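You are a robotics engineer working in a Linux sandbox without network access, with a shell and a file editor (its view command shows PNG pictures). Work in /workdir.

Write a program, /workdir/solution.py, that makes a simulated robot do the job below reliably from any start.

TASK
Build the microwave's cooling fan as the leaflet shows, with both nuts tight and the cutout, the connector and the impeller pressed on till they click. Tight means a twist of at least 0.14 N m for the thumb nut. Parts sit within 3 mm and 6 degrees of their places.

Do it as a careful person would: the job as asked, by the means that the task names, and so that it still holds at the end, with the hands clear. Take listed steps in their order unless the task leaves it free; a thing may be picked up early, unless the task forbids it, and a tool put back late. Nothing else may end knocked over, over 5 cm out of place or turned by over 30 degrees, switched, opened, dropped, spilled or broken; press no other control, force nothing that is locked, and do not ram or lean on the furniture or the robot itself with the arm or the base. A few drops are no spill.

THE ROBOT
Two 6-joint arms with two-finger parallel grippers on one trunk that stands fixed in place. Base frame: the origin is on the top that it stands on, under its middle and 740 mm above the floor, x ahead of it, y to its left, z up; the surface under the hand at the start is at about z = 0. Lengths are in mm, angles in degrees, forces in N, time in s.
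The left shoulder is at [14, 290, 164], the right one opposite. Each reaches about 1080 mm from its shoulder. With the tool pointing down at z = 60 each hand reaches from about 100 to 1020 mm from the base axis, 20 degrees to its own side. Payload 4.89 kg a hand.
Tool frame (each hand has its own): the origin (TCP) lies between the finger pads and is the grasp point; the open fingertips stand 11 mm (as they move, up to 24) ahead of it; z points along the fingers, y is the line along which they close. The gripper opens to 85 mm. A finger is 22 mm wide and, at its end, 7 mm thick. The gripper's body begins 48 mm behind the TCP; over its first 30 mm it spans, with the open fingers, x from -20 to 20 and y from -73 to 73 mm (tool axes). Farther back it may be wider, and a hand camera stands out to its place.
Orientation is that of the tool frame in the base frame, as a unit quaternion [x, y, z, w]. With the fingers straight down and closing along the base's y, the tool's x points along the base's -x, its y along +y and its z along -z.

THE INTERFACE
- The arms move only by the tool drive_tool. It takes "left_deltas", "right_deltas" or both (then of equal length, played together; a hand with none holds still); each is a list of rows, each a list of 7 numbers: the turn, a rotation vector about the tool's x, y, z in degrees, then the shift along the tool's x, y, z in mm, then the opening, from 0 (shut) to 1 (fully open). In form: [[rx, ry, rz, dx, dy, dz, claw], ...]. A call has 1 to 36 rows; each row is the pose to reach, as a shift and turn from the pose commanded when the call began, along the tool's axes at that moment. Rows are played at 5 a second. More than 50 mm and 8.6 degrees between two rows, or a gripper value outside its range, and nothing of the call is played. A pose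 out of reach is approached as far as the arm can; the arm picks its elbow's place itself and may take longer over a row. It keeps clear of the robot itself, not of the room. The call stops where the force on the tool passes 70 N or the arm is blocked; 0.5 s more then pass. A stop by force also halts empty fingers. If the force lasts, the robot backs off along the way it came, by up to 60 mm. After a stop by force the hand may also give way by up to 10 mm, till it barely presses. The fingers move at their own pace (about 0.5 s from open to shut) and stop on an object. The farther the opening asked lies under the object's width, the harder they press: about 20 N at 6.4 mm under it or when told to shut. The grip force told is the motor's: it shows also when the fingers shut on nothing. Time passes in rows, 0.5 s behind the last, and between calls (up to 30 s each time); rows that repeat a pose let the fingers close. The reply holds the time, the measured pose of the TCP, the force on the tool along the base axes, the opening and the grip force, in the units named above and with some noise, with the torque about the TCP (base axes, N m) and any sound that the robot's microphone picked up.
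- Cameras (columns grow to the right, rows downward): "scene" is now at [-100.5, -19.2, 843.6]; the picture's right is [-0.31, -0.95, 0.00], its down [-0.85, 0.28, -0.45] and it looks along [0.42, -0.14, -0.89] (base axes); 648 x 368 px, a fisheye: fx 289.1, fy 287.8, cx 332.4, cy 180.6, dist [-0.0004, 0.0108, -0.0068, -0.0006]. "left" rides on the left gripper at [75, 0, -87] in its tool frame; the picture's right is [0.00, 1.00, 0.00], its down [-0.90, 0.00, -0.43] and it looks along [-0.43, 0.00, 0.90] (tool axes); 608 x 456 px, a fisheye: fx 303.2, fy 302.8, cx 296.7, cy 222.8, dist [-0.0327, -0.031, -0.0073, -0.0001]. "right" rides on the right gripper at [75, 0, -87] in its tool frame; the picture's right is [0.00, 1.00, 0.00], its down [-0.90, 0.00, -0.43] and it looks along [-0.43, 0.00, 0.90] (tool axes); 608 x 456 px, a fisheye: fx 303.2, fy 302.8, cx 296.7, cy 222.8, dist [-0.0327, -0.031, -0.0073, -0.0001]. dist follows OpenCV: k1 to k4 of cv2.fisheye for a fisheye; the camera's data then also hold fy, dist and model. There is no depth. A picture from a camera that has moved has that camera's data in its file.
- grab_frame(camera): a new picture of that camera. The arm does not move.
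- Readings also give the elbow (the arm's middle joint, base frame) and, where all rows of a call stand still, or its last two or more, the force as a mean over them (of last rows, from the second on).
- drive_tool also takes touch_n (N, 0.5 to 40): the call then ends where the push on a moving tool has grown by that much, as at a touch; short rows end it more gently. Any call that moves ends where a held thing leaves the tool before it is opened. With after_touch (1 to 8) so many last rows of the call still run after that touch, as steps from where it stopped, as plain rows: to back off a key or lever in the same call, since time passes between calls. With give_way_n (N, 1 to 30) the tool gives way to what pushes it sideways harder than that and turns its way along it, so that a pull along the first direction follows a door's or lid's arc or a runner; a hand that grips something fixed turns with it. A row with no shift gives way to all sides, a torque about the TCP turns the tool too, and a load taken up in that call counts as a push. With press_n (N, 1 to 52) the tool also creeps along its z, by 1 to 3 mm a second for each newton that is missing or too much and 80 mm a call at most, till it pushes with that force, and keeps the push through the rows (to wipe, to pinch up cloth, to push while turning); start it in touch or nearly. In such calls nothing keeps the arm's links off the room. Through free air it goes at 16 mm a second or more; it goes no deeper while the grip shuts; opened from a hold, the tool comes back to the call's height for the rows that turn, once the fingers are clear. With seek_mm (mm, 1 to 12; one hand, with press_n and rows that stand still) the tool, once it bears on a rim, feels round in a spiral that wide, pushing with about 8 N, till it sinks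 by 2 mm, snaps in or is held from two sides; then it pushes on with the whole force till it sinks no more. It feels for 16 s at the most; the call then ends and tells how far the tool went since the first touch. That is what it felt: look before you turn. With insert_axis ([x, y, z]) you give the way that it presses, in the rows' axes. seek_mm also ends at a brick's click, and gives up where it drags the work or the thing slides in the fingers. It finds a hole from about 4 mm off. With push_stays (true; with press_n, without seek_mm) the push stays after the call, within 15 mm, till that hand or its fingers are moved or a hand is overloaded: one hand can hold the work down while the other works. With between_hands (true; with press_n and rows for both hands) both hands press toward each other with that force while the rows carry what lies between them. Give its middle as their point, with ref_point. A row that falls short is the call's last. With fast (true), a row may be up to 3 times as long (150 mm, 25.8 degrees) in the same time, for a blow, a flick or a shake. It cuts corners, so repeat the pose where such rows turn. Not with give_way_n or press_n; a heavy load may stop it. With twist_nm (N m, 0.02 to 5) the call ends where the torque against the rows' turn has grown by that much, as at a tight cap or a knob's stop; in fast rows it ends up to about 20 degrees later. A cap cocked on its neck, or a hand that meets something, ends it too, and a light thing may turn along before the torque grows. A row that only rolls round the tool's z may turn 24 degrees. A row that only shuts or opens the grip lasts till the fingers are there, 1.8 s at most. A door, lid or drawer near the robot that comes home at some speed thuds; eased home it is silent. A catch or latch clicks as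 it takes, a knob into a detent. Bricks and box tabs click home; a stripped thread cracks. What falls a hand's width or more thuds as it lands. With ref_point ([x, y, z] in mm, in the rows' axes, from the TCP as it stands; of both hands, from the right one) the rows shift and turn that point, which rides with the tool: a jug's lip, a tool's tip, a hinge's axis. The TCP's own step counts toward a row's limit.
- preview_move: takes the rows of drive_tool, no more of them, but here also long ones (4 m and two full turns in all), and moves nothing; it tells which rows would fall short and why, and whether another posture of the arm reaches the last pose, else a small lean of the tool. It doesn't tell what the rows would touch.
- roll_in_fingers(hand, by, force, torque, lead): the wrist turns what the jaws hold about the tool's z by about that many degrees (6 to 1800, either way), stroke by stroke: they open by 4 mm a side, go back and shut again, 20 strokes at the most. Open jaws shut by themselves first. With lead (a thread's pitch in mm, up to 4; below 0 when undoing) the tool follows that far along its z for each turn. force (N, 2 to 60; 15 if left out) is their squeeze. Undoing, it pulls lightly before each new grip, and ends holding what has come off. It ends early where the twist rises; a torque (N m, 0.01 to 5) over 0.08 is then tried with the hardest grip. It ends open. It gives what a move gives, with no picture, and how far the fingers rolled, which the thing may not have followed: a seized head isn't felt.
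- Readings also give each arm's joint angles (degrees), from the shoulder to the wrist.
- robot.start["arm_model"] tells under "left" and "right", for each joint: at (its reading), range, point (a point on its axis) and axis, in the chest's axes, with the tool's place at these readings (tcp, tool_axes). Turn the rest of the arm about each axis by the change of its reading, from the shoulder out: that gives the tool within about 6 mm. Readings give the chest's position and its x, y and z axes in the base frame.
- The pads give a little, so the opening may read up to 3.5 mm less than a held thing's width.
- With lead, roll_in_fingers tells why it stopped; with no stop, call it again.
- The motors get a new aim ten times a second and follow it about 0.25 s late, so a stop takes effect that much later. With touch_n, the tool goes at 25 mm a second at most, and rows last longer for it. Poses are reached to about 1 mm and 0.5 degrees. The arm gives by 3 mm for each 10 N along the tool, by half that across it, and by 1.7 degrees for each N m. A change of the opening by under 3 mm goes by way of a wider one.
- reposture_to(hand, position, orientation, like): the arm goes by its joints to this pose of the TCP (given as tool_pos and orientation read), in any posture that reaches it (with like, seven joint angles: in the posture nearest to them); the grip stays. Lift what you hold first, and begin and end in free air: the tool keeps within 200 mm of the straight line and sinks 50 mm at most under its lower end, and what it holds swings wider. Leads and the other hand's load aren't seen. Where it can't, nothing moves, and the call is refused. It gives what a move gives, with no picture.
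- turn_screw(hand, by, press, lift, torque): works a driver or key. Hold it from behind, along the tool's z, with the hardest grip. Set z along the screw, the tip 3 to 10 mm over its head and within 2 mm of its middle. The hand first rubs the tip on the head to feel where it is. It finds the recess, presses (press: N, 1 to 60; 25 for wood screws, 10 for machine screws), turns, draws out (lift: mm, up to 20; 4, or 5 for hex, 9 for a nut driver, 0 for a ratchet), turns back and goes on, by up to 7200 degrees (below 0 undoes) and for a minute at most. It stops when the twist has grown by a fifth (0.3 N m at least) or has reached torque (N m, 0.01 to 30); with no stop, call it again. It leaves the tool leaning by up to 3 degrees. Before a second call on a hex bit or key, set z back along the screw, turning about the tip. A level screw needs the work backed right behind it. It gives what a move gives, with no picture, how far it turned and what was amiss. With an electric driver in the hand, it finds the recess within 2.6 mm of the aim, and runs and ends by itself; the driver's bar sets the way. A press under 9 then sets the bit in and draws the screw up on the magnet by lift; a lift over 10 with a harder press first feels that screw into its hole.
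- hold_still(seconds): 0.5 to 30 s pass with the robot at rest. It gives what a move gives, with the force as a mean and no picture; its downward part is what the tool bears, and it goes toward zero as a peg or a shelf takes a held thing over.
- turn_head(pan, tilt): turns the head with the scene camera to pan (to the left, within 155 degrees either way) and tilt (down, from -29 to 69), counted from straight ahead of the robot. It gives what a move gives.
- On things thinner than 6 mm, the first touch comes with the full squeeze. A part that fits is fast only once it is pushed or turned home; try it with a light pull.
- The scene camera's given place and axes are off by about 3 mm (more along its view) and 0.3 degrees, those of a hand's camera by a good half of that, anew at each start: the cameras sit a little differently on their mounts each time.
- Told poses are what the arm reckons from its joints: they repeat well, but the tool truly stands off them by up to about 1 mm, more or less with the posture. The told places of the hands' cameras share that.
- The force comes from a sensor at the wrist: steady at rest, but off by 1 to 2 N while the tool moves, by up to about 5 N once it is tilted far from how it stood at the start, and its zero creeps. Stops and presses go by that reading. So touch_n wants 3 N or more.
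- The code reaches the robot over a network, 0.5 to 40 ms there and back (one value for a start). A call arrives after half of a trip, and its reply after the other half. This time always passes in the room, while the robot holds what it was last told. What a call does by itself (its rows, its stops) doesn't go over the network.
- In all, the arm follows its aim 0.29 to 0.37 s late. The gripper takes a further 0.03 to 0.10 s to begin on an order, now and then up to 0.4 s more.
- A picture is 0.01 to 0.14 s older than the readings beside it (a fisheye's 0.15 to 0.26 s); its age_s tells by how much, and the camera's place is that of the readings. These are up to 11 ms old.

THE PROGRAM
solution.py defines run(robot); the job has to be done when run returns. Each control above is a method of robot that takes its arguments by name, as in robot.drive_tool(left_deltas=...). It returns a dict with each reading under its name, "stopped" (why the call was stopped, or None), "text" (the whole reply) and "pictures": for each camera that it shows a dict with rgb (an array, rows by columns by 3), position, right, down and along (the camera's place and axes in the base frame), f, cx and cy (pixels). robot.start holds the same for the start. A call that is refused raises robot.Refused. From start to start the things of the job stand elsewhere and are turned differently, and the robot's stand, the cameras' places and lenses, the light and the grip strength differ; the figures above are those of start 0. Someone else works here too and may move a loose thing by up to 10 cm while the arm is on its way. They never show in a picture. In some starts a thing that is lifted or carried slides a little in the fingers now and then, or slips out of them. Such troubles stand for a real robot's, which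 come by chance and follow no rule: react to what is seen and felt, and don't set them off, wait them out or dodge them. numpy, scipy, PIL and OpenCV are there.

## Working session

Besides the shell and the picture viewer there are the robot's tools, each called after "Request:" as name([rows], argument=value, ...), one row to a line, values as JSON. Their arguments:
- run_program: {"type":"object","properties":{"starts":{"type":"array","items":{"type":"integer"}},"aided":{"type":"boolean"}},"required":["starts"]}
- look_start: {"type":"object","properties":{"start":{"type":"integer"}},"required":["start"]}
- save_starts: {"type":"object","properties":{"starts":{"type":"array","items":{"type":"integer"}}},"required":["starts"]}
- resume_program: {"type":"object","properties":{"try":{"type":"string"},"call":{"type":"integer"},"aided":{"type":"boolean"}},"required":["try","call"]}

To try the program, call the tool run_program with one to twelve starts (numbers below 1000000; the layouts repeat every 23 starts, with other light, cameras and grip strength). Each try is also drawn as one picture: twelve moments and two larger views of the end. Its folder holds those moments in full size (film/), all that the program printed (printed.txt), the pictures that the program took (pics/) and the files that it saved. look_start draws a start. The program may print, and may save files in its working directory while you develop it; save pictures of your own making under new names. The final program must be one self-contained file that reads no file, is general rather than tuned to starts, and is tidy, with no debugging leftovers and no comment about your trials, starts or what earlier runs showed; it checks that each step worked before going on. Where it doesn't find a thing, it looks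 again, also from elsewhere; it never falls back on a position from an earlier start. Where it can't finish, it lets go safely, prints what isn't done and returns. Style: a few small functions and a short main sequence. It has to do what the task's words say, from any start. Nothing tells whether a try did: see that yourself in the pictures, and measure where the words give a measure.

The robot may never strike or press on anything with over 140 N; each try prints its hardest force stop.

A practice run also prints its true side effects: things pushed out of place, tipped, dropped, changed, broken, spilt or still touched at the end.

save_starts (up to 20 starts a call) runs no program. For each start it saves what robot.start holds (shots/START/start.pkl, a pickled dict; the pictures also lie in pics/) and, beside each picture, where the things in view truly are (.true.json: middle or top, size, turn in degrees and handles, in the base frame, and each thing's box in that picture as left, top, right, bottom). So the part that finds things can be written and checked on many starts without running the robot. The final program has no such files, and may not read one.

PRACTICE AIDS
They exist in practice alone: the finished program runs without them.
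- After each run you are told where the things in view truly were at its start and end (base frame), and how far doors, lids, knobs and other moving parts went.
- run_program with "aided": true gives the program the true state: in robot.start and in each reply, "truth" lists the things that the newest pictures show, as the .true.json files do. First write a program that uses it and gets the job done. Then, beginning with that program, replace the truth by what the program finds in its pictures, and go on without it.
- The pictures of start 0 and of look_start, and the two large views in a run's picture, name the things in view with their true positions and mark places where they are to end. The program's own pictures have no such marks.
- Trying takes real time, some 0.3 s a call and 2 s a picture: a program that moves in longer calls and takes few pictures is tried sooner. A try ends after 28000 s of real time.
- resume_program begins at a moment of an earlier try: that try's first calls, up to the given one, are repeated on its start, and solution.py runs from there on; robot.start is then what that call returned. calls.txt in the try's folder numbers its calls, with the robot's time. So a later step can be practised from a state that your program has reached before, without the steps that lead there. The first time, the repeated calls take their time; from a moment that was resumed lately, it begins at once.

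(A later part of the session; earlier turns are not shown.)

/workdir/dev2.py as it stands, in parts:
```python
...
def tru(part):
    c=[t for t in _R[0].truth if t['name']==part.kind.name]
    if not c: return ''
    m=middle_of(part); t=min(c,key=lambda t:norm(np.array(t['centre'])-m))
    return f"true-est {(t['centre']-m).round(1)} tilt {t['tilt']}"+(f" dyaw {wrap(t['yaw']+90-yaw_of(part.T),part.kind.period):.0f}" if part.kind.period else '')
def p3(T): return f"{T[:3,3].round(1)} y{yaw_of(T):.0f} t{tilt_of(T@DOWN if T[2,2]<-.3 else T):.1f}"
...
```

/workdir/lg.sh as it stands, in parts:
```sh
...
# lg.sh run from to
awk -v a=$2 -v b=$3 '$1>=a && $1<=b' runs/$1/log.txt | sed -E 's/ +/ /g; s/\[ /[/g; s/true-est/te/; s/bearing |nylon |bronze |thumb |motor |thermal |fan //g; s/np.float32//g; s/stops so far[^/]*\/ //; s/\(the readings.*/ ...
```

View /workdir/v/w.png

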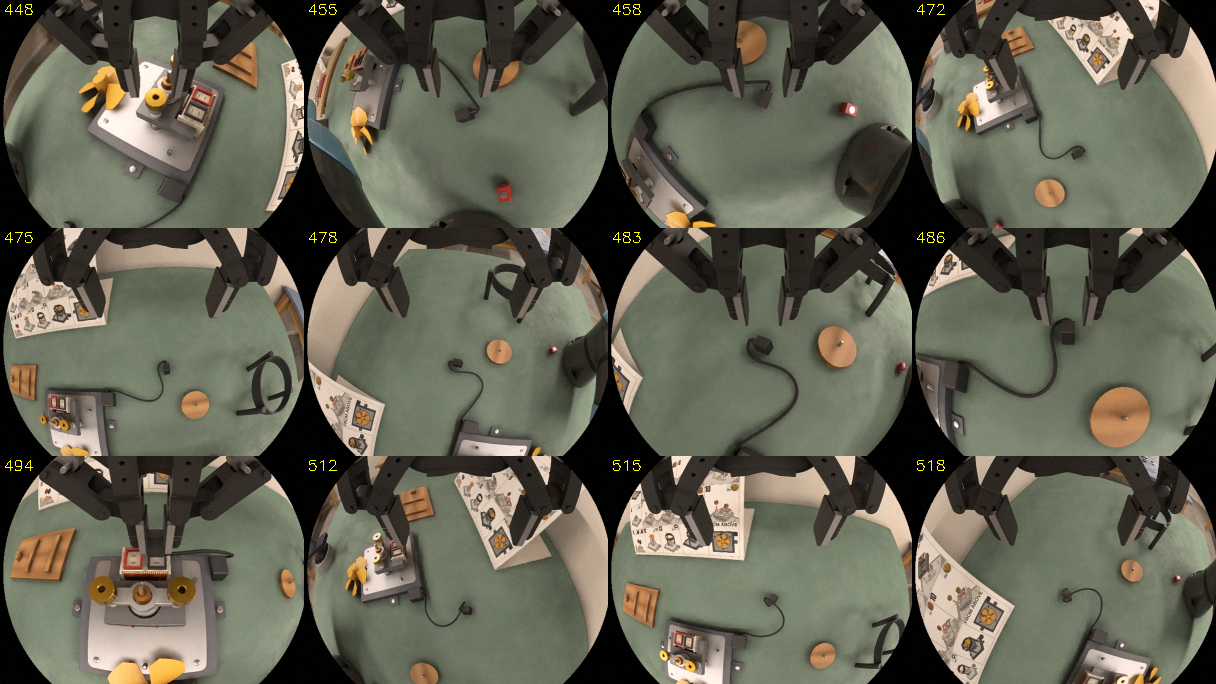

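```bash
cd /workdir; for s in 24 27 28 30 68; do echo "#### $s"; grep -E "TROUBLE|INJECT|near|onbase|Stopped|stock|plan.*none|70 N|force" runs/030_start$s/log.txt | sed -E 's/ +/ /g; s/\[ /[/g; s/true-est/te/; s/bearing |nylon |bronze |thumb |motor |thermal |fan //g; s/stock .*MISSING/stock MISSING/' | cut -c1-180; done
```

```text
#### 24
 64 108 stock MISSING []
 101 195 INJECT 0.5 [351.5 -72.3 81.9] y84 t0.2
 104 199 TROUBLE a bush has slipped from the fingers
 114 211 near [353. -72. 88.] [('bush#0', '[382.7 160.5 20. ] y131 t0.0', 1.16, 'te [-173.7 127.5 -21. ] tilt 0 dyaw 2')] TRUTH []
 128 239 TROUBLE the fingers did not get hold of a bush
 135 246 TROUBLE a bush is not where it was
 145 261 near [209. 288. 6.] [('bush', '[229.1 383.2 -0. ] y0 t0.0', 1.61, 'te [0.9 -1.2 0.2] tilt 0')] TRUTH []
 145 261 plan 0s none
 244 396 INJECT 0 [201.4 139.5 18.6] y173 t10.0
 246 398 > stops so far: 1, the hardest at 70 N / stopped in row 1 (left hand): the force on the tool passed its limit at 70 N (the readings are from after the stop)
 247 404 > stops so far: 1, the hardest at 70 N
 248 405 > stops so far: 1, the hardest at 70 N
 249 406 > stops so far: 1, the hardest at 70 N
 251 407 > stops so far: 1, the hardest at 70 N
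 252 408 > stops so far: 1, the hardest at 70 N
 253 409 > stops so far: 1, the hardest at 70 N / stopped in row 3 (left hand): touch
 254 411 > stops so far: 1, the hardest at 70 N
 255 417 > the left went: [7.1, 1.7, -6.9] / stops so far: 1, the hardest at 70 N / stopped in row 3 (left hand): sank
 256 418 > stops so far: 1, the hardest at 70 N
 257 420 > stops so far: 1, the hardest at 70 N
 259 421 > stops so far: 1, the hardest at 70 N
 260 422 > stops so far: 1, the hardest at 70 N
 261 422 > stops so far: 1, the hardest at 70 N / stopped in row 3 (left hand): touch
 262 424 > stops so far: 1, the hardest at 70 N
 263 431 > the left went: [3.1, -0.5, -8.5] / stops so far: 1, the hardest at 70 N / stopped in row 3 (left hand): sank
 264 432 > stops so far: 1, the hardest at 70 N
 265 433 > stops so far: 1, the hardest at 70 N
 267 434 > stops so far: 1, the hardest at 70 N
 268 435 > stops so far: 1, the hardest at 70 N
 269 436 > stops so far: 1, the hardest at 70 N / stopped in row 2 (left hand): touch
 270 437 > stops so far: 1, the hardest at 70 N
 271 446 > the left went: [6.0, 1.8, -9.8] / stops so far: 1, the hardest at 70 N / stopped in row 3 (left hand): sank
 272 447 > stops so far: 1, the hardest at 70 N
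 272 447 TROUBLE the stator does not go on
 273 453 > stops so far: 1, the hardest at 70 N
 274 454 > stops so far: 1, the hardest at 70 N / stopped in row 2 (left hand): touch
 275 454 > stops so far: 1, the hardest at 70 N / stopped in row 2 (left hand): touch
 276 456 > stops so far: 1, the hardest at 70 N
 277 457 > stops so far: 1, the hardest at 70 N
 279 460 > stops so far: 1, the hardest at 70 N
 280 461 > stops so far: 1, the hardest at 70 N
 282 463 > stops so far: 1, the hardest at 70 N
 283 464 > stops so far: 1, the hardest at 70 N
 284 464 TROUBLE a stator is not where it was
 285 468 > stops so far: 1, the hardest at 70 N
 286 469 > stops so far: 1, the hardest at 70 N
 288 472 > stops so far: 1, the hardest at 70 N
 289 473 > stops so far: 1, the hardest at 70 N
 291 476 > stops so far: 1, the hardest at 70 N
 292 477 > stops so far: 1, the hardest at 70 N
 293 477 near [173. 143. 18.] [('stator', '[178. 142.4 2.5] y174 t9.3', 1.44, 'te [0.3 -0.1 2.1] tilt 10 dyaw 0')] TRUTH []
 295 483 > stops so far: 1, the hardest at 70 N
 296 484 > stops so far: 1, the hardest at 70 N
 298 486 > stops so far: 1, the hardest at 70 N
 299 488 > stops so far: 1, the hardest at 70 N
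 301 490 > stops so far: 1, the hardest at 70 N
 302 492 > stops so far: 1, the hardest at 70 N
 303 493 > stops so far: 1, the hardest at 70 N
 304 494 > stops so far: 1, the hardest at 70 N
 305 500 > stops so far: 1, the hardest at 70 N
 306 501 > stops so far: 1, the hardest at 70 N
 307 502 > stops so far: 1, the hardest at 70 N
 309 503 > stops so far: 1, the hardest at 70 N
 310 504 > stops so far: 1, the hardest at 70 N
 311 506 > stops so far: 1, the hardest at 70 N / stopped in row 6 (left hand): touch
 312 507 > stops so far: 1, the hardest at 70 N
 313 519 > the left went: [-0.7, 0.7, -0.7] / stops so far: 1, the hardest at 70 N / stopped in row 3 (left hand): sank
 314 520 > stops so far: 1, the hardest at 70 N
 315 522 > stops so far: 1, the hardest at 70 N
 316 523 > stops so far: 1, the hardest at 70 N
 318 530 > stops so far: 1, the hardest at 70 N
 320 531 > stops so far: 1, the hardest at 70 N
 321 538 > stops so far: 1, the hardest at 70 N
 322 539 > stops so far: 1, the hardest at 70 N
 324 542 > stops so far: 1, the hardest at 70 N
 325 542 > stops so far: 1, the hardest at 70 N
 327 544 > stops so far: 1, the hardest at 70 N
 328 547 > stops so far: 1, the hardest at 70 N
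 329 548 > stops so far: 1, the hardest at 70 N
 330 549 > stops so far: 1, the hardest at 70 N
 331 551 > stops so far: 1, the hardest at 70 N
 332 553 > stops so far: 1, the hardest at 70 N
 333 554 > stops so far: 1, the hardest at 70 N
 335 555 > stops so far: 1, the hardest at 70 N
 336 556 > stops so far: 1, the hardest at 70 N
 337 558 > stops so far: 1, the hardest at 70 N / stopped in row 7 (right hand): touch
 338 560 > stops so far: 1, the hardest at 70 N
 339 561 > stops so far: 1, the hardest at 70 N
 340 562 > stops so far: 1, the hardest at 70 N
 343 566 > stops so far: 1, the hardest at 70 N
 344 567 > stops so far: 1, the hardest at 70 N
 346 570 > stops so far: 1, the hardest at 70 N
 347 571 > stops so far: 1, the hardest at 70 N
 349 572 > stops so far: 1, the hardest at 70 N
 350 574 > stops so far: 1, the hardest at 70 N
 351 575 > stops so far: 1, the hardest at 70 N
 352 576 > stops so far: 1, the hardest at 70 N
 353 578 > stops so far: 1, the hardest at 70 N
 354 580 > stops so far: 1, the hardest at 70 N
 355 581 > stops so far: 1, the hardest at 70 N
 357 582 > stops so far: 1, the hardest at 70 N
 358 582 > stops so far: 1, the hardest at 70 N
 359 585 > stops so far: 1, the hardest at 70 N / stopped in row 9 (right hand): touch
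 360 586 > stops so far: 1, the hardest at 70 N
 361 587 > stops so far: 1, the hardest at 70 N
 362 588 > stops so far: 1, the hardest at 70 N
 364 594 > stops so far: 1, the hardest at 70 N
 366 595 > stops so far: 1, the hardest at 70 N
 367 600 > stops so far: 1, the hardest at 70 N
 368 601 > stops so far: 1, the hardest at 70 N
 370 603 > stops so far: 1, the hardest at 70 N
 371 604 > stops so far: 1, the hardest at 70 N
 373 605 > stops so far: 1, the hardest at 70 N
 374 608 > stops so far: 1, the hardest at 70 N
 375 609 > stops so far: 1, the hardest at 70 N
 376 610 > stops so far: 1, the hardest at 70 N
 377 614 > stops so far: 1, the hardest at 70 N
 378 615 > stops so far: 1, the hardest at 70 N
 379 616 > stops so far: 1, the hardest at 70 N
 381 617 > stops so far: 1, the hardest at 70 N
 382 618 > stops so far: 1, the hardest at 70 N
 383 621 > stops so far: 1, the hardest at 70 N / stopped in row 9 (left hand): touch
 384 622 > stops so far: 1, the hardest at 70 N
 385 623 > stops so far: 1, the hardest at 70 N
 386 624 > stops so far: 1, the hardest at 70 N
 387 624 plan 0s none
 390 625 > stops so far: 1, the hardest at 70 N
 391 630 > stops so far: 1, the hardest at 70 N
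 392 631 > stops so far: 1, the hardest at 70 N
 394 634 > stops so far: 1, the hardest at 70 N
 395 635 > stops so far: 1, the hardest at 70 N
 397 637 > stops so far: 1, the hardest at 70 N
 398 640 > stops so far: 1, the hardest at 70 N
 399 641 > stops so far: 1, the hardest at 70 N
 400 642 > stops so far: 1, the hardest at 70 N
 402 647 > stops so far: 1, the hardest at 70 N
 403 648 > stops so far: 1, the hardest at 70 N
 404 650 > stops so far: 1, the hardest at 70 N / stopped in row 6 (left hand): touch
 405 651 > stops so far: 1, the hardest at 70 N
 406 652 > stops so far: 1, the hardest at 70 N
 408 653 > stops so far: 1, the hardest at 70 N
 409 656 > stops so far: 1, the hardest at 70 N
 410 657 > stops so far: 1, the hardest at 70 N
 412 660 > stops so far: 1, the hardest at 70 N
 413 660 > stops so far: 1, the hardest at 70 N
 416 664 > stops so far: 1, the hardest at 70 N
 417 665 > stops so far: 1, the hardest at 70 N
 419 667 > stops so far: 1, the hardest at 70 N
 420 668 > stops so far: 1, the hardest at 70 N
 422 670 > stops so far: 1, the hardest at 70 N
 423 673 > stops so far: 1, the hardest at 70 N
 424 674 > stops so far: 1, the hardest at 70 N
 425 675 > stops so far: 1, the hardest at 70 N
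 426 677 > stops so far: 1, the hardest at 70 N
 426 677 INJECT 0.4 [468.8 185.2 53.9] y164 t0.1
 427 678 > stops so far: 1, the hardest at 70 N
 428 679 > stops so far: 1, the hardest at 70 N
 429 681 > stops so far: 1, the hardest at 70 N
 429 681 TROUBLE a bridge has slipped from the fingers
 430 681 > stops so far: 1, the hardest at 70 N
 431 687 > stops so far: 1, the hardest at 70 N
 432 688 > stops so far: 1, the hardest at 70 N
 434 691 > stops so far: 1, the hardest at 70 N
 435 692 > stops so far: 1, the hardest at 70 N
 437 695 > stops so far: 1, the hardest at 70 N
 438 696 > stops so far: 1, the hardest at 70 N
 439 696 near [469. 186. 57.] [('bridge', '[478.9 174.1 -0. ] y158 t0.0', 1.45, 'te [1.1 -0.1 0. ] tilt 0 dyaw 0')] TRUTH []
 441 701 > stops so far: 1, the hardest at 70 N
 442 703 > stops so far: 1, the hardest at 70 N
 443 704 > stops so far: 1, the hardest at 70 N
 445 706 > stops so far: 1, the hardest at 70 N
 446 707 > stops so far: 1, the hardest at 70 N
 448 710 > stops so far: 1, the hardest at 70 N
 449 713 > stops so far: 1, the hardest at 70 N
 450 714 > stops so far: 1, the hardest at 70 N
 451 715 > stops so far: 1, the hardest at 70 N
 452 718 > stops so far: 1, the hardest at 70 N
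 453 719 > stops so far: 1, the hardest at 70 N
 454 720 > stops so far: 1, the hardest at 70 N
 456 721 > stops so far: 1, the hardest at 70 N
 457 722 > stops so far: 1, the hardest at 70 N
 458 725 > stops so far: 1, the hardest at 70 N / stopped in row 10 (left hand): touch
 459 726 > stops so far: 1, the hardest at 70 N
 460 727 > stops so far: 1, the hardest at 70 N
 461 728 > stops so far: 1, the hardest at 70 N
 462 728 plan 0s none
 464 730 > stops so far: 1, the hardest at 70 N
 465 734 > stops so far: 1, the hardest at 70 N
 466 735 > stops so far: 1, the hardest at 70 N
 468 737 > stops so far: 1, the hardest at 70 N
 469 738 > stops so far: 1, the hardest at 70 N
 472 743 > stops so far: 1, the hardest at 70 N
 473 744 > stops so far: 1, the hardest at 70 N
 475 746 > stops so far: 1, the hardest at 70 N
 476 747 > stops so far: 1, the hardest at 70 N
 478 753 > stops so far: 1, the hardest at 70 N
 482 758 > stops so far: 1, the hardest at 70 N
 483 759 > stops so far: 1, the hardest at 70 N
 485 762 > stops so far: 1, the hardest at 70 N
 486 763 > stops so far: 1, the hardest at 70 N
 487 763 TROUBLE no sure grasp was found for a bush
 487 763 plan 0s none
 489 766 > stops so far: 1, the hardest at 70 N
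 490 767 > stops so far: 1, the hardest at 70 N
 492 770 > stops so far: 1, the hardest at 70 N
 493 771 > stops so far: 1, the hardest at 70 N
 495 776 > stops so far: 1, the hardest at 70 N
 499 781 > stops so far: 1, the hardest at 70 N
 500 782 > stops so far: 1, the hardest at 70 N
 502 785 > stops so far: 1, the hardest at 70 N
 503 786 > stops so far: 1, the hardest at 70 N
 504 786 TROUBLE a bush lies otherwise than it seemed
 506 790 > stops so far: 1, the hardest at 70 N
 507 791 > stops so far: 1, the hardest at 70 N
 509 794 > stops so far: 1, the hardest at 70 N
 510 794 > stops so far: 1, the hardest at 70 N
 512 796 > stops so far: 1, the hardest at 70 N
 513 798 > stops so far: 1, the hardest at 70 N / stopped in row 9 (left hand): touch
 514 799 > stops so far: 1, the hardest at 70 N
 514 799 TROUBLE the fingers did not get hold of a bush
 516 802 > stops so far: 1, the hardest at 70 N
 517 803 > stops so far: 1, the hardest at 70 N
 519 806 > stops so far: 1, the hardest at 70 N
 520 807 > stops so far: 1, the hardest at 70 N
 521 807 TROUBLE a bush lies otherwise than it seemed
 522 808 > stops so far: 1, the hardest at 70 N
 523 814 > stops so far: 1, the hardest at 70 N
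 524 815 > stops so far: 1, the hardest at 70 N
 526 819 > stops so far: 1, the hardest at 70 N
 527 820 > stops so far: 1, the hardest at 70 N
 529 822 > stops so far: 1, the hardest at 70 N
 530 824 > stops so far: 1, the hardest at 70 N
 532 826 > stops so far: 1, the hardest at 70 N
 533 827 > stops so far: 1, the hardest at 70 N
 535 829 > stops so far: 1, the hardest at 70 N
 536 830 > stops so far: 1, the hardest at 70 N
 538 834 > stops so far: 1, the hardest at 70 N
 539 835 > stops so far: 1, the hardest at 70 N
 541 839 > stops so far: 1, the hardest at 70 N
 542 840 > stops so far: 1, the hardest at 70 N
 543 844 > stops so far: 1, the hardest at 70 N
 544 844 > stops so far: 1, the hardest at 70 N
 546 848 > stops so far: 1, the hardest at 70 N
 547 849 > stops so far: 1, the hardest at 70 N
 549 852 > stops so far: 1, the hardest at 70 N
 550 853 > stops so far: 1, the hardest at 70 N
 552 856 > stops so far: 1, the hardest at 70 N
 553 857 > stops so far: 1, the hardest at 70 N
 555 859 > stops so far: 1, the hardest at 70 N
 556 860 > stops so far: 1, the hardest at 70 N
 558 864 > stops so far: 1, the hardest at 70 N
 559 865 > stops so far: 1, the hardest at 70 N
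 560 865 stock MISSING []
 560 865 plan 0s none
 561 899 > stops so far: 1, the hardest at 70 N
 563 900 > stops so far: 1, the hardest at 70 N
 564 904 > stops so far: 1, the hardest at 70 N
 565 905 > stops so far: 1, the hardest at 70 N
 567 908 > stops so far: 1, the hardest at 70 N
 568 909 > stops so far: 1, the hardest at 70 N
 570 915 > stops so far: 1, the hardest at 70 N
 572 915 plan 0s none
 574 920 > stops so far: 1, the hardest at 70 N
 575 921 > stops so far: 1, the hardest at 70 N
 577 923 > stops so far: 1, the hardest at 70 N
 578 924 > stops so far: 1, the hardest at 70 N
 579 924 TROUBLE a bush is not where it was
 580 926 > stops so far: 1, the hardest at 70 N
 581 929 > stops so far: 1, the hardest at 70 N
 582 930 > stops so far: 1, the hardest at 70 N
 584 933 > stops so far: 1, the hardest at 70 N
 585 934 > stops so far: 1, the hardest at 70 N
 587 936 > stops so far: 1, the hardest at 70 N
 588 937 > stops so far: 1, the hardest at 70 N
 589 937 near [379. 175. 7.] [('bush', '[382.6 177.4 0. ] y0 t0.0', 1.13, 'te [-42.6 -248.4 20.2] tilt 0')] TRUTH []
 591 948 > stops so far: 1, the hardest at 70 N
 592 953 > stops so far: 1, the hardest at 70 N
 593 954 > stops so far: 1, the hardest at 70 N
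 595 956 > stops so far: 1, the hardest at 70 N
 596 957 > stops so far: 1, the hardest at 70 N
 598 959 > stops so far: 1, the hardest at 70 N
 599 961 > stops so far: 1, the hardest at 70 N / stopped in row 7 (left hand): touch
 600 962 > stops so far: 1, the hardest at 70 N
 600 962 TROUBLE the fingers did not get hold of a bush
 602 965 > stops so far: 1, the hardest at 70 N
 603 966 > stops so far: 1, the hardest at 70 N
 605 969 > stops so far: 1, the hardest at 70 N
 606 970 > stops so far: 1, the hardest at 70 N
 607 970 TROUBLE a bush lies otherwise than it seemed
 607 970 plan 0s none
 609 974 > stops so far: 1, the hardest at 70 N
 610 975 > stops so far: 1, the hardest at 70 N
 612 978 > stops so far: 1, the hardest at 70 N
 613 979 > stops so far: 1, the hardest at 70 N
 617 983 > stops so far: 1, the hardest at 70 N
 618 984 > stops so far: 1, the hardest at 70 N
 620 987 > stops so far: 1, the hardest at 70 N
 621 988 > stops so far: 1, the hardest at 70 N
 624 994 > stops so far: 1, the hardest at 70 N
 625 996 > stops so far: 1, the hardest at 70 N
 627 998 > stops so far: 1, the hardest at 70 N
 628 999 > stops so far: 1, the hardest at 70 N
 629 999 TROUBLE no sure grasp was found for a bush
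 630 1001 > stops so far: 1, the hardest at 70 N
 631 1005 > stops so far: 1, the hardest at 70 N
 632 1006 > stops so far: 1, the hardest at 70 N
 634 1009 > stops so far: 1, the hardest at 70 N
 635 1010 > stops so far: 1, the hardest at 70 N
 637 1013 > stops so far: 1, the hardest at 70 N
 638 1014 > stops so far: 1, the hardest at 70 N
 640 1017 > stops so far: 1, the hardest at 70 N
 641 1018 > stops so far: 1, the hardest at 70 N
 643 1020 > stops so far: 1, the hardest at 70 N
 644 1022 > stops so far: 1, the hardest at 70 N
 646 1025 > stops so far: 1, the hardest at 70 N
 647 1026 > stops so far: 1, the hardest at 70 N
 649 1030 > stops so far: 1, the hardest at 70 N
 650 1034 > stops so far: 1, the hardest at 70 N
 651 1035 > stops so far: 1, the hardest at 70 N
 653 1038 > stops so far: 1, the hardest at 70 N
 654 1039 > stops so far: 1, the hardest at 70 N
 656 1042 > stops so far: 1, the hardest at 70 N
 657 1043 > stops so far: 1, the hardest at 70 N
 659 1046 > stops so far: 1, the hardest at 70 N
 660 1047 > stops so far: 1, the hardest at 70 N
 662 1049 > stops so far: 1, the hardest at 70 N
 663 1050 > stops so far: 1, the hardest at 70 N
 665 1054 > stops so far: 1, the hardest at 70 N
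 666 1055 > stops so far: 1, the hardest at 70 N
 667 1055 stock MISSING []
 667 1055 plan 0s none
 667 1055 plan 0s none
 667 1055 plan 0s none
 669 1086 > stops so far: 1, the hardest at 70 N
 670 1089 > stops so far: 1, the hardest at 70 N
 671 1090 > stops so far: 1, the hardest at 70 N
 673 1092 > stops so far: 1, the hardest at 70 N
 674 1094 > stops so far: 1, the hardest at 70 N
 676 1095 > stops so far: 1, the hardest at 70 N
 677 1097 > stops so far: 1, the hardest at 70 N
 678 1098 > stops so far: 1, the hardest at 70 N
 679 1099 > stops so far: 1, the hardest at 70 N
 681 1102 > stops so far: 1, the hardest at 70 N
 682 1103 > stops so far: 1, the hardest at 70 N
 683 1105 > stops so far: 1, the hardest at 70 N / stopped in row 7 (right hand): touch
 684 1106 > stops so far: 1, the hardest at 70 N
 685 1107 > stops so far: 1, the hardest at 70 N
 685 1107 plan 0s none
 687 1108 > stops so far: 1, the hardest at 70 N
 688 1112 > stops so far: 1, the hardest at 70 N
 689 1113 > stops so far: 1, the hardest at 70 N
 691 1115 > stops so far: 1, the hardest at 70 N
 692 1116 > stops so far: 1, the hardest at 70 N
 693 1116 TROUBLE a bush is not where it was
 694 1118 > stops so far: 1, the hardest at 70 N
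 695 1121 > stops so far: 1, the hardest at 70 N
 696 1122 > stops so far: 1, the hardest at 70 N
 698 1125 > stops so far: 1, the hardest at 70 N
 699 1126 > stops so far: 1, the hardest at 70 N
 701 1128 > stops so far: 1, the hardest at 70 N
 702 1130 > stops so far: 1, the hardest at 70 N
 703 1130 near [238. -453. 7.] [('bush#0', '[253. -437.7 -0. ] y-3 t0.0', 1.02, 'te [87. 366.7 19. ] tilt 0 dyaw -77')] TRUTH []
 703 1130 plan 0s none
 705 1143 > stops so far: 1, the hardest at 70 N
 706 1147 > stops so far: 1, the hardest at 70 N
 707 1148 > stops so far: 1, the hardest at 70 N
 709 1151 > stops so far: 1, the hardest at 70 N
 710 1152 > stops so far: 1, the hardest at 70 N
 713 1155 > stops so far: 1, the hardest at 70 N
 714 1156 > stops so far: 1, the hardest at 70 N
 716 1159 > stops so far: 1, the hardest at 70 N
 717 1160 > stops so far: 1, the hardest at 70 N
 720 1164 > stops so far: 1, the hardest at 70 N
 721 1165 > stops so far: 1, the hardest at 70 N
 723 1168 > stops so far: 1, the hardest at 70 N
 724 1169 > stops so far: 1, the hardest at 70 N
 725 1169 TROUBLE no sure grasp was found for a bush
 725 1169 plan 0s none
 725 1169 plan 0s none
 725 1169 plan 0s none
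 725 1169 TROUBLE a bush cannot be reached
 726 1170 > stops so far: 1, the hardest at 70 N
 727 1173 > stops so far: 1, the hardest at 70 N
 728 1174 > stops so far: 1, the hardest at 70 N
 730 1177 > stops so far: 1, the hardest at 70 N
 731 1178 > stops so far: 1, the hardest at 70 N
 733 1181 > stops so far: 1, the hardest at 70 N
 734 1182 > stops so far: 1, the hardest at 70 N
 735 1182 near [247. -468. 7.] [('bush#0', '[252. -443.8 -0. ] y-12 t0.0', 1.02, 'te [88. 372.8 19. ] tilt 0 dyaw -68')] TRUTH []
 735 1182 plan 0s none
 737 1196 > stops so far: 1, the hardest at 70 N
 738 1200 > stops so far: 1, the hardest at 70 N
 739 1201 > stops so far: 1, the hardest at 70 N
 741 1204 > stops so far: 1, the hardest at 70 N
 742 1205 > stops so far: 1, the hardest at 70 N
 743 1205 TROUBLE a bush is not where it was
 744 1210 > stops so far: 1, the hardest at 70 N
 745 1213 > stops so far: 1, the hardest at 70 N
 746 1214 > stops so far: 1, the hardest at 70 N
 748 1218 > stops so far: 1, the hardest at 70 N
 749 1219 > stops so far: 1, the hardest at 70 N
 751 1222 > stops so far: 1, the hardest at 70 N
 752 1223 > stops so far: 1, the hardest at 70 N
 754 1225 > stops so far: 1, the hardest at 70 N
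 755 1226 > stops so far: 1, the hardest at 70 N
 757 1229 > stops so far: 1, the hardest at 70 N
 758 1230 > stops so far: 1, the hardest at 70 N
 760 1234 > stops so far: 1, the hardest at 70 N
 761 1235 > stops so far: 1, the hardest at 70 N
 763 1238 > stops so far: 1, the hardest at 70 N
 764 1239 > stops so far: 1, the hardest at 70 N
 765 1243 > stops so far: 1, the hardest at 70 N
 766 1244 > stops so far: 1, the hardest at 70 N
 768 1248 > stops so far: 1, the hardest at 70 N
 769 1249 > stops so far: 1, the hardest at 70 N
 771 1251 > stops so far: 1, the hardest at 70 N
 772 1252 > stops so far: 1, the hardest at 70 N
 774 1255 > stops so far: 1, the hardest at 70 N
 775 1256 > stops so far: 1, the hardest at 70 N
 777 1258 > stops so far: 1, the hardest at 70 N
 778 1259 > stops so far: 1, the hardest at 70 N
 780 1263 > stops so far: 1, the hardest at 70 N
 781 1264 > stops so far: 1, the hardest at 70 N
 782 1264 stock MISSING []
 783 1298 > stops so far: 1, the hardest at 70 N
 785 1299 > stops so far: 1, the hardest at 70 N
 786 1304 > stops so far: 1, the hardest at 70 N
 787 1305 > stops so far: 1, the hardest at 70 N
 789 1307 > stops so far: 1, the hardest at 70 N
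 790 1308 > stops so far: 1, the hardest at 70 N
 792 1310 > stops so far: 1, the hardest at 70 N
 793 1312 > stops so far: 1, the hardest at 70 N
 794 1313 > stops so far: 1, the hardest at 70 N
 795 1314 > stops so far: 1, the hardest at 70 N
 796 1316 > stops so far: 1, the hardest at 70 N
 796 1316 Stopped: the fingers did not get hold of a bush. Not done: the upper bush, the left nut, the right nut, the connector, the cutout, the impeller, the shroud.
 797 1320 > stops so far: 1, the hardest at 70 N
#### 27
 64 109 stock MISSING []
 82 161 plan 0s none
 167 280 INJECT 1 [294.8 -90. 101.5] y75 t0.4
 170 284 TROUBLE a spacer has slipped from the fingers
 180 296 near [295. -90. 107.] [] TRUTH [([295.0, -90.0, 34.0], 0), ([175.0, -23.0, 6.0], 0)]
 192 318 onbase 10s spacer [('spacer#0', '[299.2 -121.3 0. ] y132 t0.0', 1.1, 'te [-4.2 31.3 28. ] tilt 0 dyaw 65')] TRUTH [([295.0, -90.0, 34.0], 0), ([175.0, -23.0, 6.0], 0), ([1
 192 318 plan 0s none
 192 318 plan 0s none
 192 318 TROUBLE a spacer cannot be reached
 201 344 near [299. -121. 6.] [] TRUTH [([295.0, -90.0, 34.0], 0), ([175.0, -23.0, 6.0], 0)]
 213 365 onbase 8s spacer [] TRUTH [([295.0, -90.0, 34.0], 0), ([175.0, -23.0, 6.0], 0), ([136.0, 231.0, 6.0], 0)]
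 251 430 TROUBLE the lower left spacer does not go on
 295 492 TROUBLE the lower left spacer does not go on
 341 561 stock MISSING ['spacer']
 379 644 TROUBLE the lower left spacer does not go on
 423 708 TROUBLE the lower left spacer does not go on
 467 770 TROUBLE the lower left spacer does not go on
 511 858 TROUBLE the lower left spacer does not go on
 556 926 stock MISSING ['spacer']
 594 1017 TROUBLE the lower left spacer does not go on
 638 1090 TROUBLE the lower left spacer does not go on
 682 1163 TROUBLE the lower left spacer does not go on
 726 1249 TROUBLE the lower left spacer does not go on
 771 1317 stock MISSING ['spacer']
 809 1398 TROUBLE the lower left spacer does not go on
 853 1474 Stopped: the lower left spacer does not go on. Not done: the lower left spacer, the lower right spacer, the stator, the rotor, the upper left spacer, the upper right spac
#### 28
 64 111 stock MISSING []
 78 169 INJECT 0.9 [296.1 -120.9 112. ] y0 t0.6
 81 173 TROUBLE a bridge has slipped from the fingers
 91 185 near [296. -121. 116.] [] TRUTH [([323.0, -112.0, 34.0], 16)]
 103 206 onbase 45s bridge [('bridge', '[324.7 -114.3 20. ] y91 t0.0', 1.03, 'te [-1.7 2.3 10. ] tilt 16 dyaw 5')] TRUTH [([323.0, -112.0, 34.0], 16), ([79.0, 288.0, 4.0], 0)]
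 284 521 INJECT 0.8 [276.2 -60.1 90.9] y-89 t0.1
 287 525 TROUBLE a spacer has slipped from the fingers
 297 545 near [276. -60. 97.] [] TRUTH [([276.0, -62.0, 26.0], 0)]
 309 566 onbase 1s spacer [('spacer', '[277.2 -61. 20. ] y0 t0.0', 1.45, 'te [-1.2 -1. 0.2] tilt 0')] TRUTH [([146.0, 221.0, 6.0], 0), ([276.0, -62.0, 26.0], 0)]
 376 674 plan 0s none
 441 764 plan 0s none
 512 922 plan 0s none
 603 1105 plan 0s none
 634 1150 INJECT 0.5 [397.1 -178.3 57. ] y-45 t0.3
 637 1154 TROUBLE a cutout has slipped from the fingers
 647 1167 near [397. -178. 66.] [('cutout', '[397.4 -179.3 -0. ] y137 t0.0', 1.5, 'te [-0.4 0.3 0.1] tilt 0 dyaw 2')] TRUTH []
 647 1167 plan 0s none
 730 1280 INJECT 0 [409.8 -566.7 15.1] y64 t0.2
 733 1284 TROUBLE a shroud has slipped from the fingers
 743 1297 near [410. -567. 67.] [('shroud', '[413.9 -564.5 -0.4] y63 t0.1', 1.5, 'te [7.7 5.6 0.4] tilt 0 dyaw -0')] TRUTH []
#### 30
 64 112 stock MISSING []
 148 268 INJECT 0.6 [336.2 65.1 64.5] y-57 t0.4
 151 272 TROUBLE a spacer has slipped from the fingers
 161 286 near [336. 65. 70.] [('spacer', '[335.6 64.4 -0. ] y-0 t0.0', 1.58, 'te [0.4 -0.4 0.2] tilt 0')] TRUTH []
 186 325 plan 0s none
 239 407 INJECT 0.4 [406.2 150.6 43.5] y-39 t0.2
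 267 487 TROUBLE the rotor does not go on
 282 512 TROUBLE a rotor is not where it was
 293 532 near [460. 0. 38.] [('rotor', '[433. 14.6 13.5] y-27 t87.4', 1.32, 'te [-0.7 -0.1 -0.3] tilt 90')] TRUTH []
 293 532 plan 0s none
 293 532 plan 0s none
 293 532 TROUBLE a rotor cannot be reached
 304 559 near [467. -3. 15.] [('rotor', '[434.6 16.9 12.5] y-29 t88.9', 1.34, 'te [-1.9 -1.6 1.8] tilt 90')] TRUTH []
 304 559 plan 0s none
 304 559 plan 0s none
 304 559 TROUBLE a rotor cannot be reached
 342 626 stock MISSING []
 342 626 plan 0s none
 342 626 plan 0s none
 342 626 TROUBLE a rotor cannot be reached
 351 668 near [467. -2. 14.] [('rotor', '[434.6 16.6 12.1] y-28 t88.6', 1.33, 'te [-2. -1.5 2. ] tilt 90')] TRUTH []
 351 668 plan 0s none
 351 668 plan 0s none
 351 668 TROUBLE a rotor cannot be reached
 360 689 near [468. -2. 13.] [('rotor', '[434.7 16.7 12.1] y-28 t88.6', 1.34, 'te [-2.2 -1.8 2. ] tilt 90')] TRUTH []
 360 689 plan 0s none
 360 689 plan 0s none
 360 689 TROUBLE a rotor cannot be reached
 369 710 near [468. -1. 13.] [('rotor', '[434.9 16.8 11.9] y-29 t88.4', 1.35, 'te [-2.2 -1.6 2. ] tilt 90')] TRUTH []
 369 710 plan 0s none
 369 710 plan 0s none
 369 710 TROUBLE a rotor cannot be reached
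 407 778 stock MISSING []
 407 778 plan 0s none
 407 778 plan 0s none
 407 778 TROUBLE a rotor cannot be reached
 416 824 near [466. -3. 16.] [('rotor', '[434.3 16.5 12.9] y-29 t88.4', 1.37, 'te [-1.7 -1.3 1.1] tilt 90')] TRUTH []
 416 824 plan 0s none
 416 824 plan 0s none
 416 824 TROUBLE a rotor cannot be reached
 425 845 near [468. -2. 14.] [('rotor', '[434.8 17. 11.8] y-29 t88.7', 1.35, 'te [-2.2 -1.8 2.3] tilt 90')] TRUTH []
 425 845 plan 0s none
 425 845 plan 0s none
 425 845 TROUBLE a rotor cannot be reached
 434 866 near [468. -1. 13.] [('rotor', '[434.1 16.4 13.4] y-29 t88.5', 1.34, 'te [-1.3 -1.1 0.6] tilt 90')] TRUTH []
 434 866 plan 0s none
 434 866 plan 0s none
 434 866 TROUBLE a rotor cannot be reached
 472 932 stock MISSING []
 472 932 plan 0s none
 472 932 plan 0s none
 472 932 TROUBLE a rotor cannot be reached
 481 974 near [467. -2. 15.] [('rotor', '[434.3 16.3 12.4] y-28 t88.4', 1.36, 'te [-1.8 -1.4 1.6] tilt 90')] TRUTH []
 481 974 plan 0s none
 481 974 plan 0s none
 481 974 Stopped: a rotor cannot be reached. Not done: the rotor, the upper left spacer, the upper right spacer, the upper bridge, the upper bush, the left nut, the right nut, the 
#### 68
 64 112 stock MISSING []
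 178 335 INJECT 0.3 [268.5 23.3 53. ] y-54 t7.1
 181 339 TROUBLE a stator has slipped from the fingers
 192 361 near [286. 0. 66.] [('stator', '[257.2 41.5 2.8] y-54 t9.3', 1.54, 'te [-0.3 0.9 1.8] tilt 10 dyaw 0')] TRUTH []
 345 587 INJECT 0.9 [295.4 -90.4 126. ] y59 t0.4
 348 591 TROUBLE a nut has slipped from the fingers
 358 604 near [295. -90. 133.] [] TRUTH [([295.0, -90.0, 88.0], 0)]
 370 652 onbase 21s nut [] TRUTH [([295.0, -90.0, 88.0], 0)]
 408 766 TROUBLE the left nut does not go on
 454 879 TROUBLE the left nut does not go on
 498 981 TROUBLE the left nut does not go on
 543 1049 stock MISSING ['nut']
 582 1178 TROUBLE the left nut does not go on
 627 1287 TROUBLE the left nut does not go on
 671 1387 TROUBLE the left nut does not go on
 715 1487 TROUBLE the left nut does not go on
```

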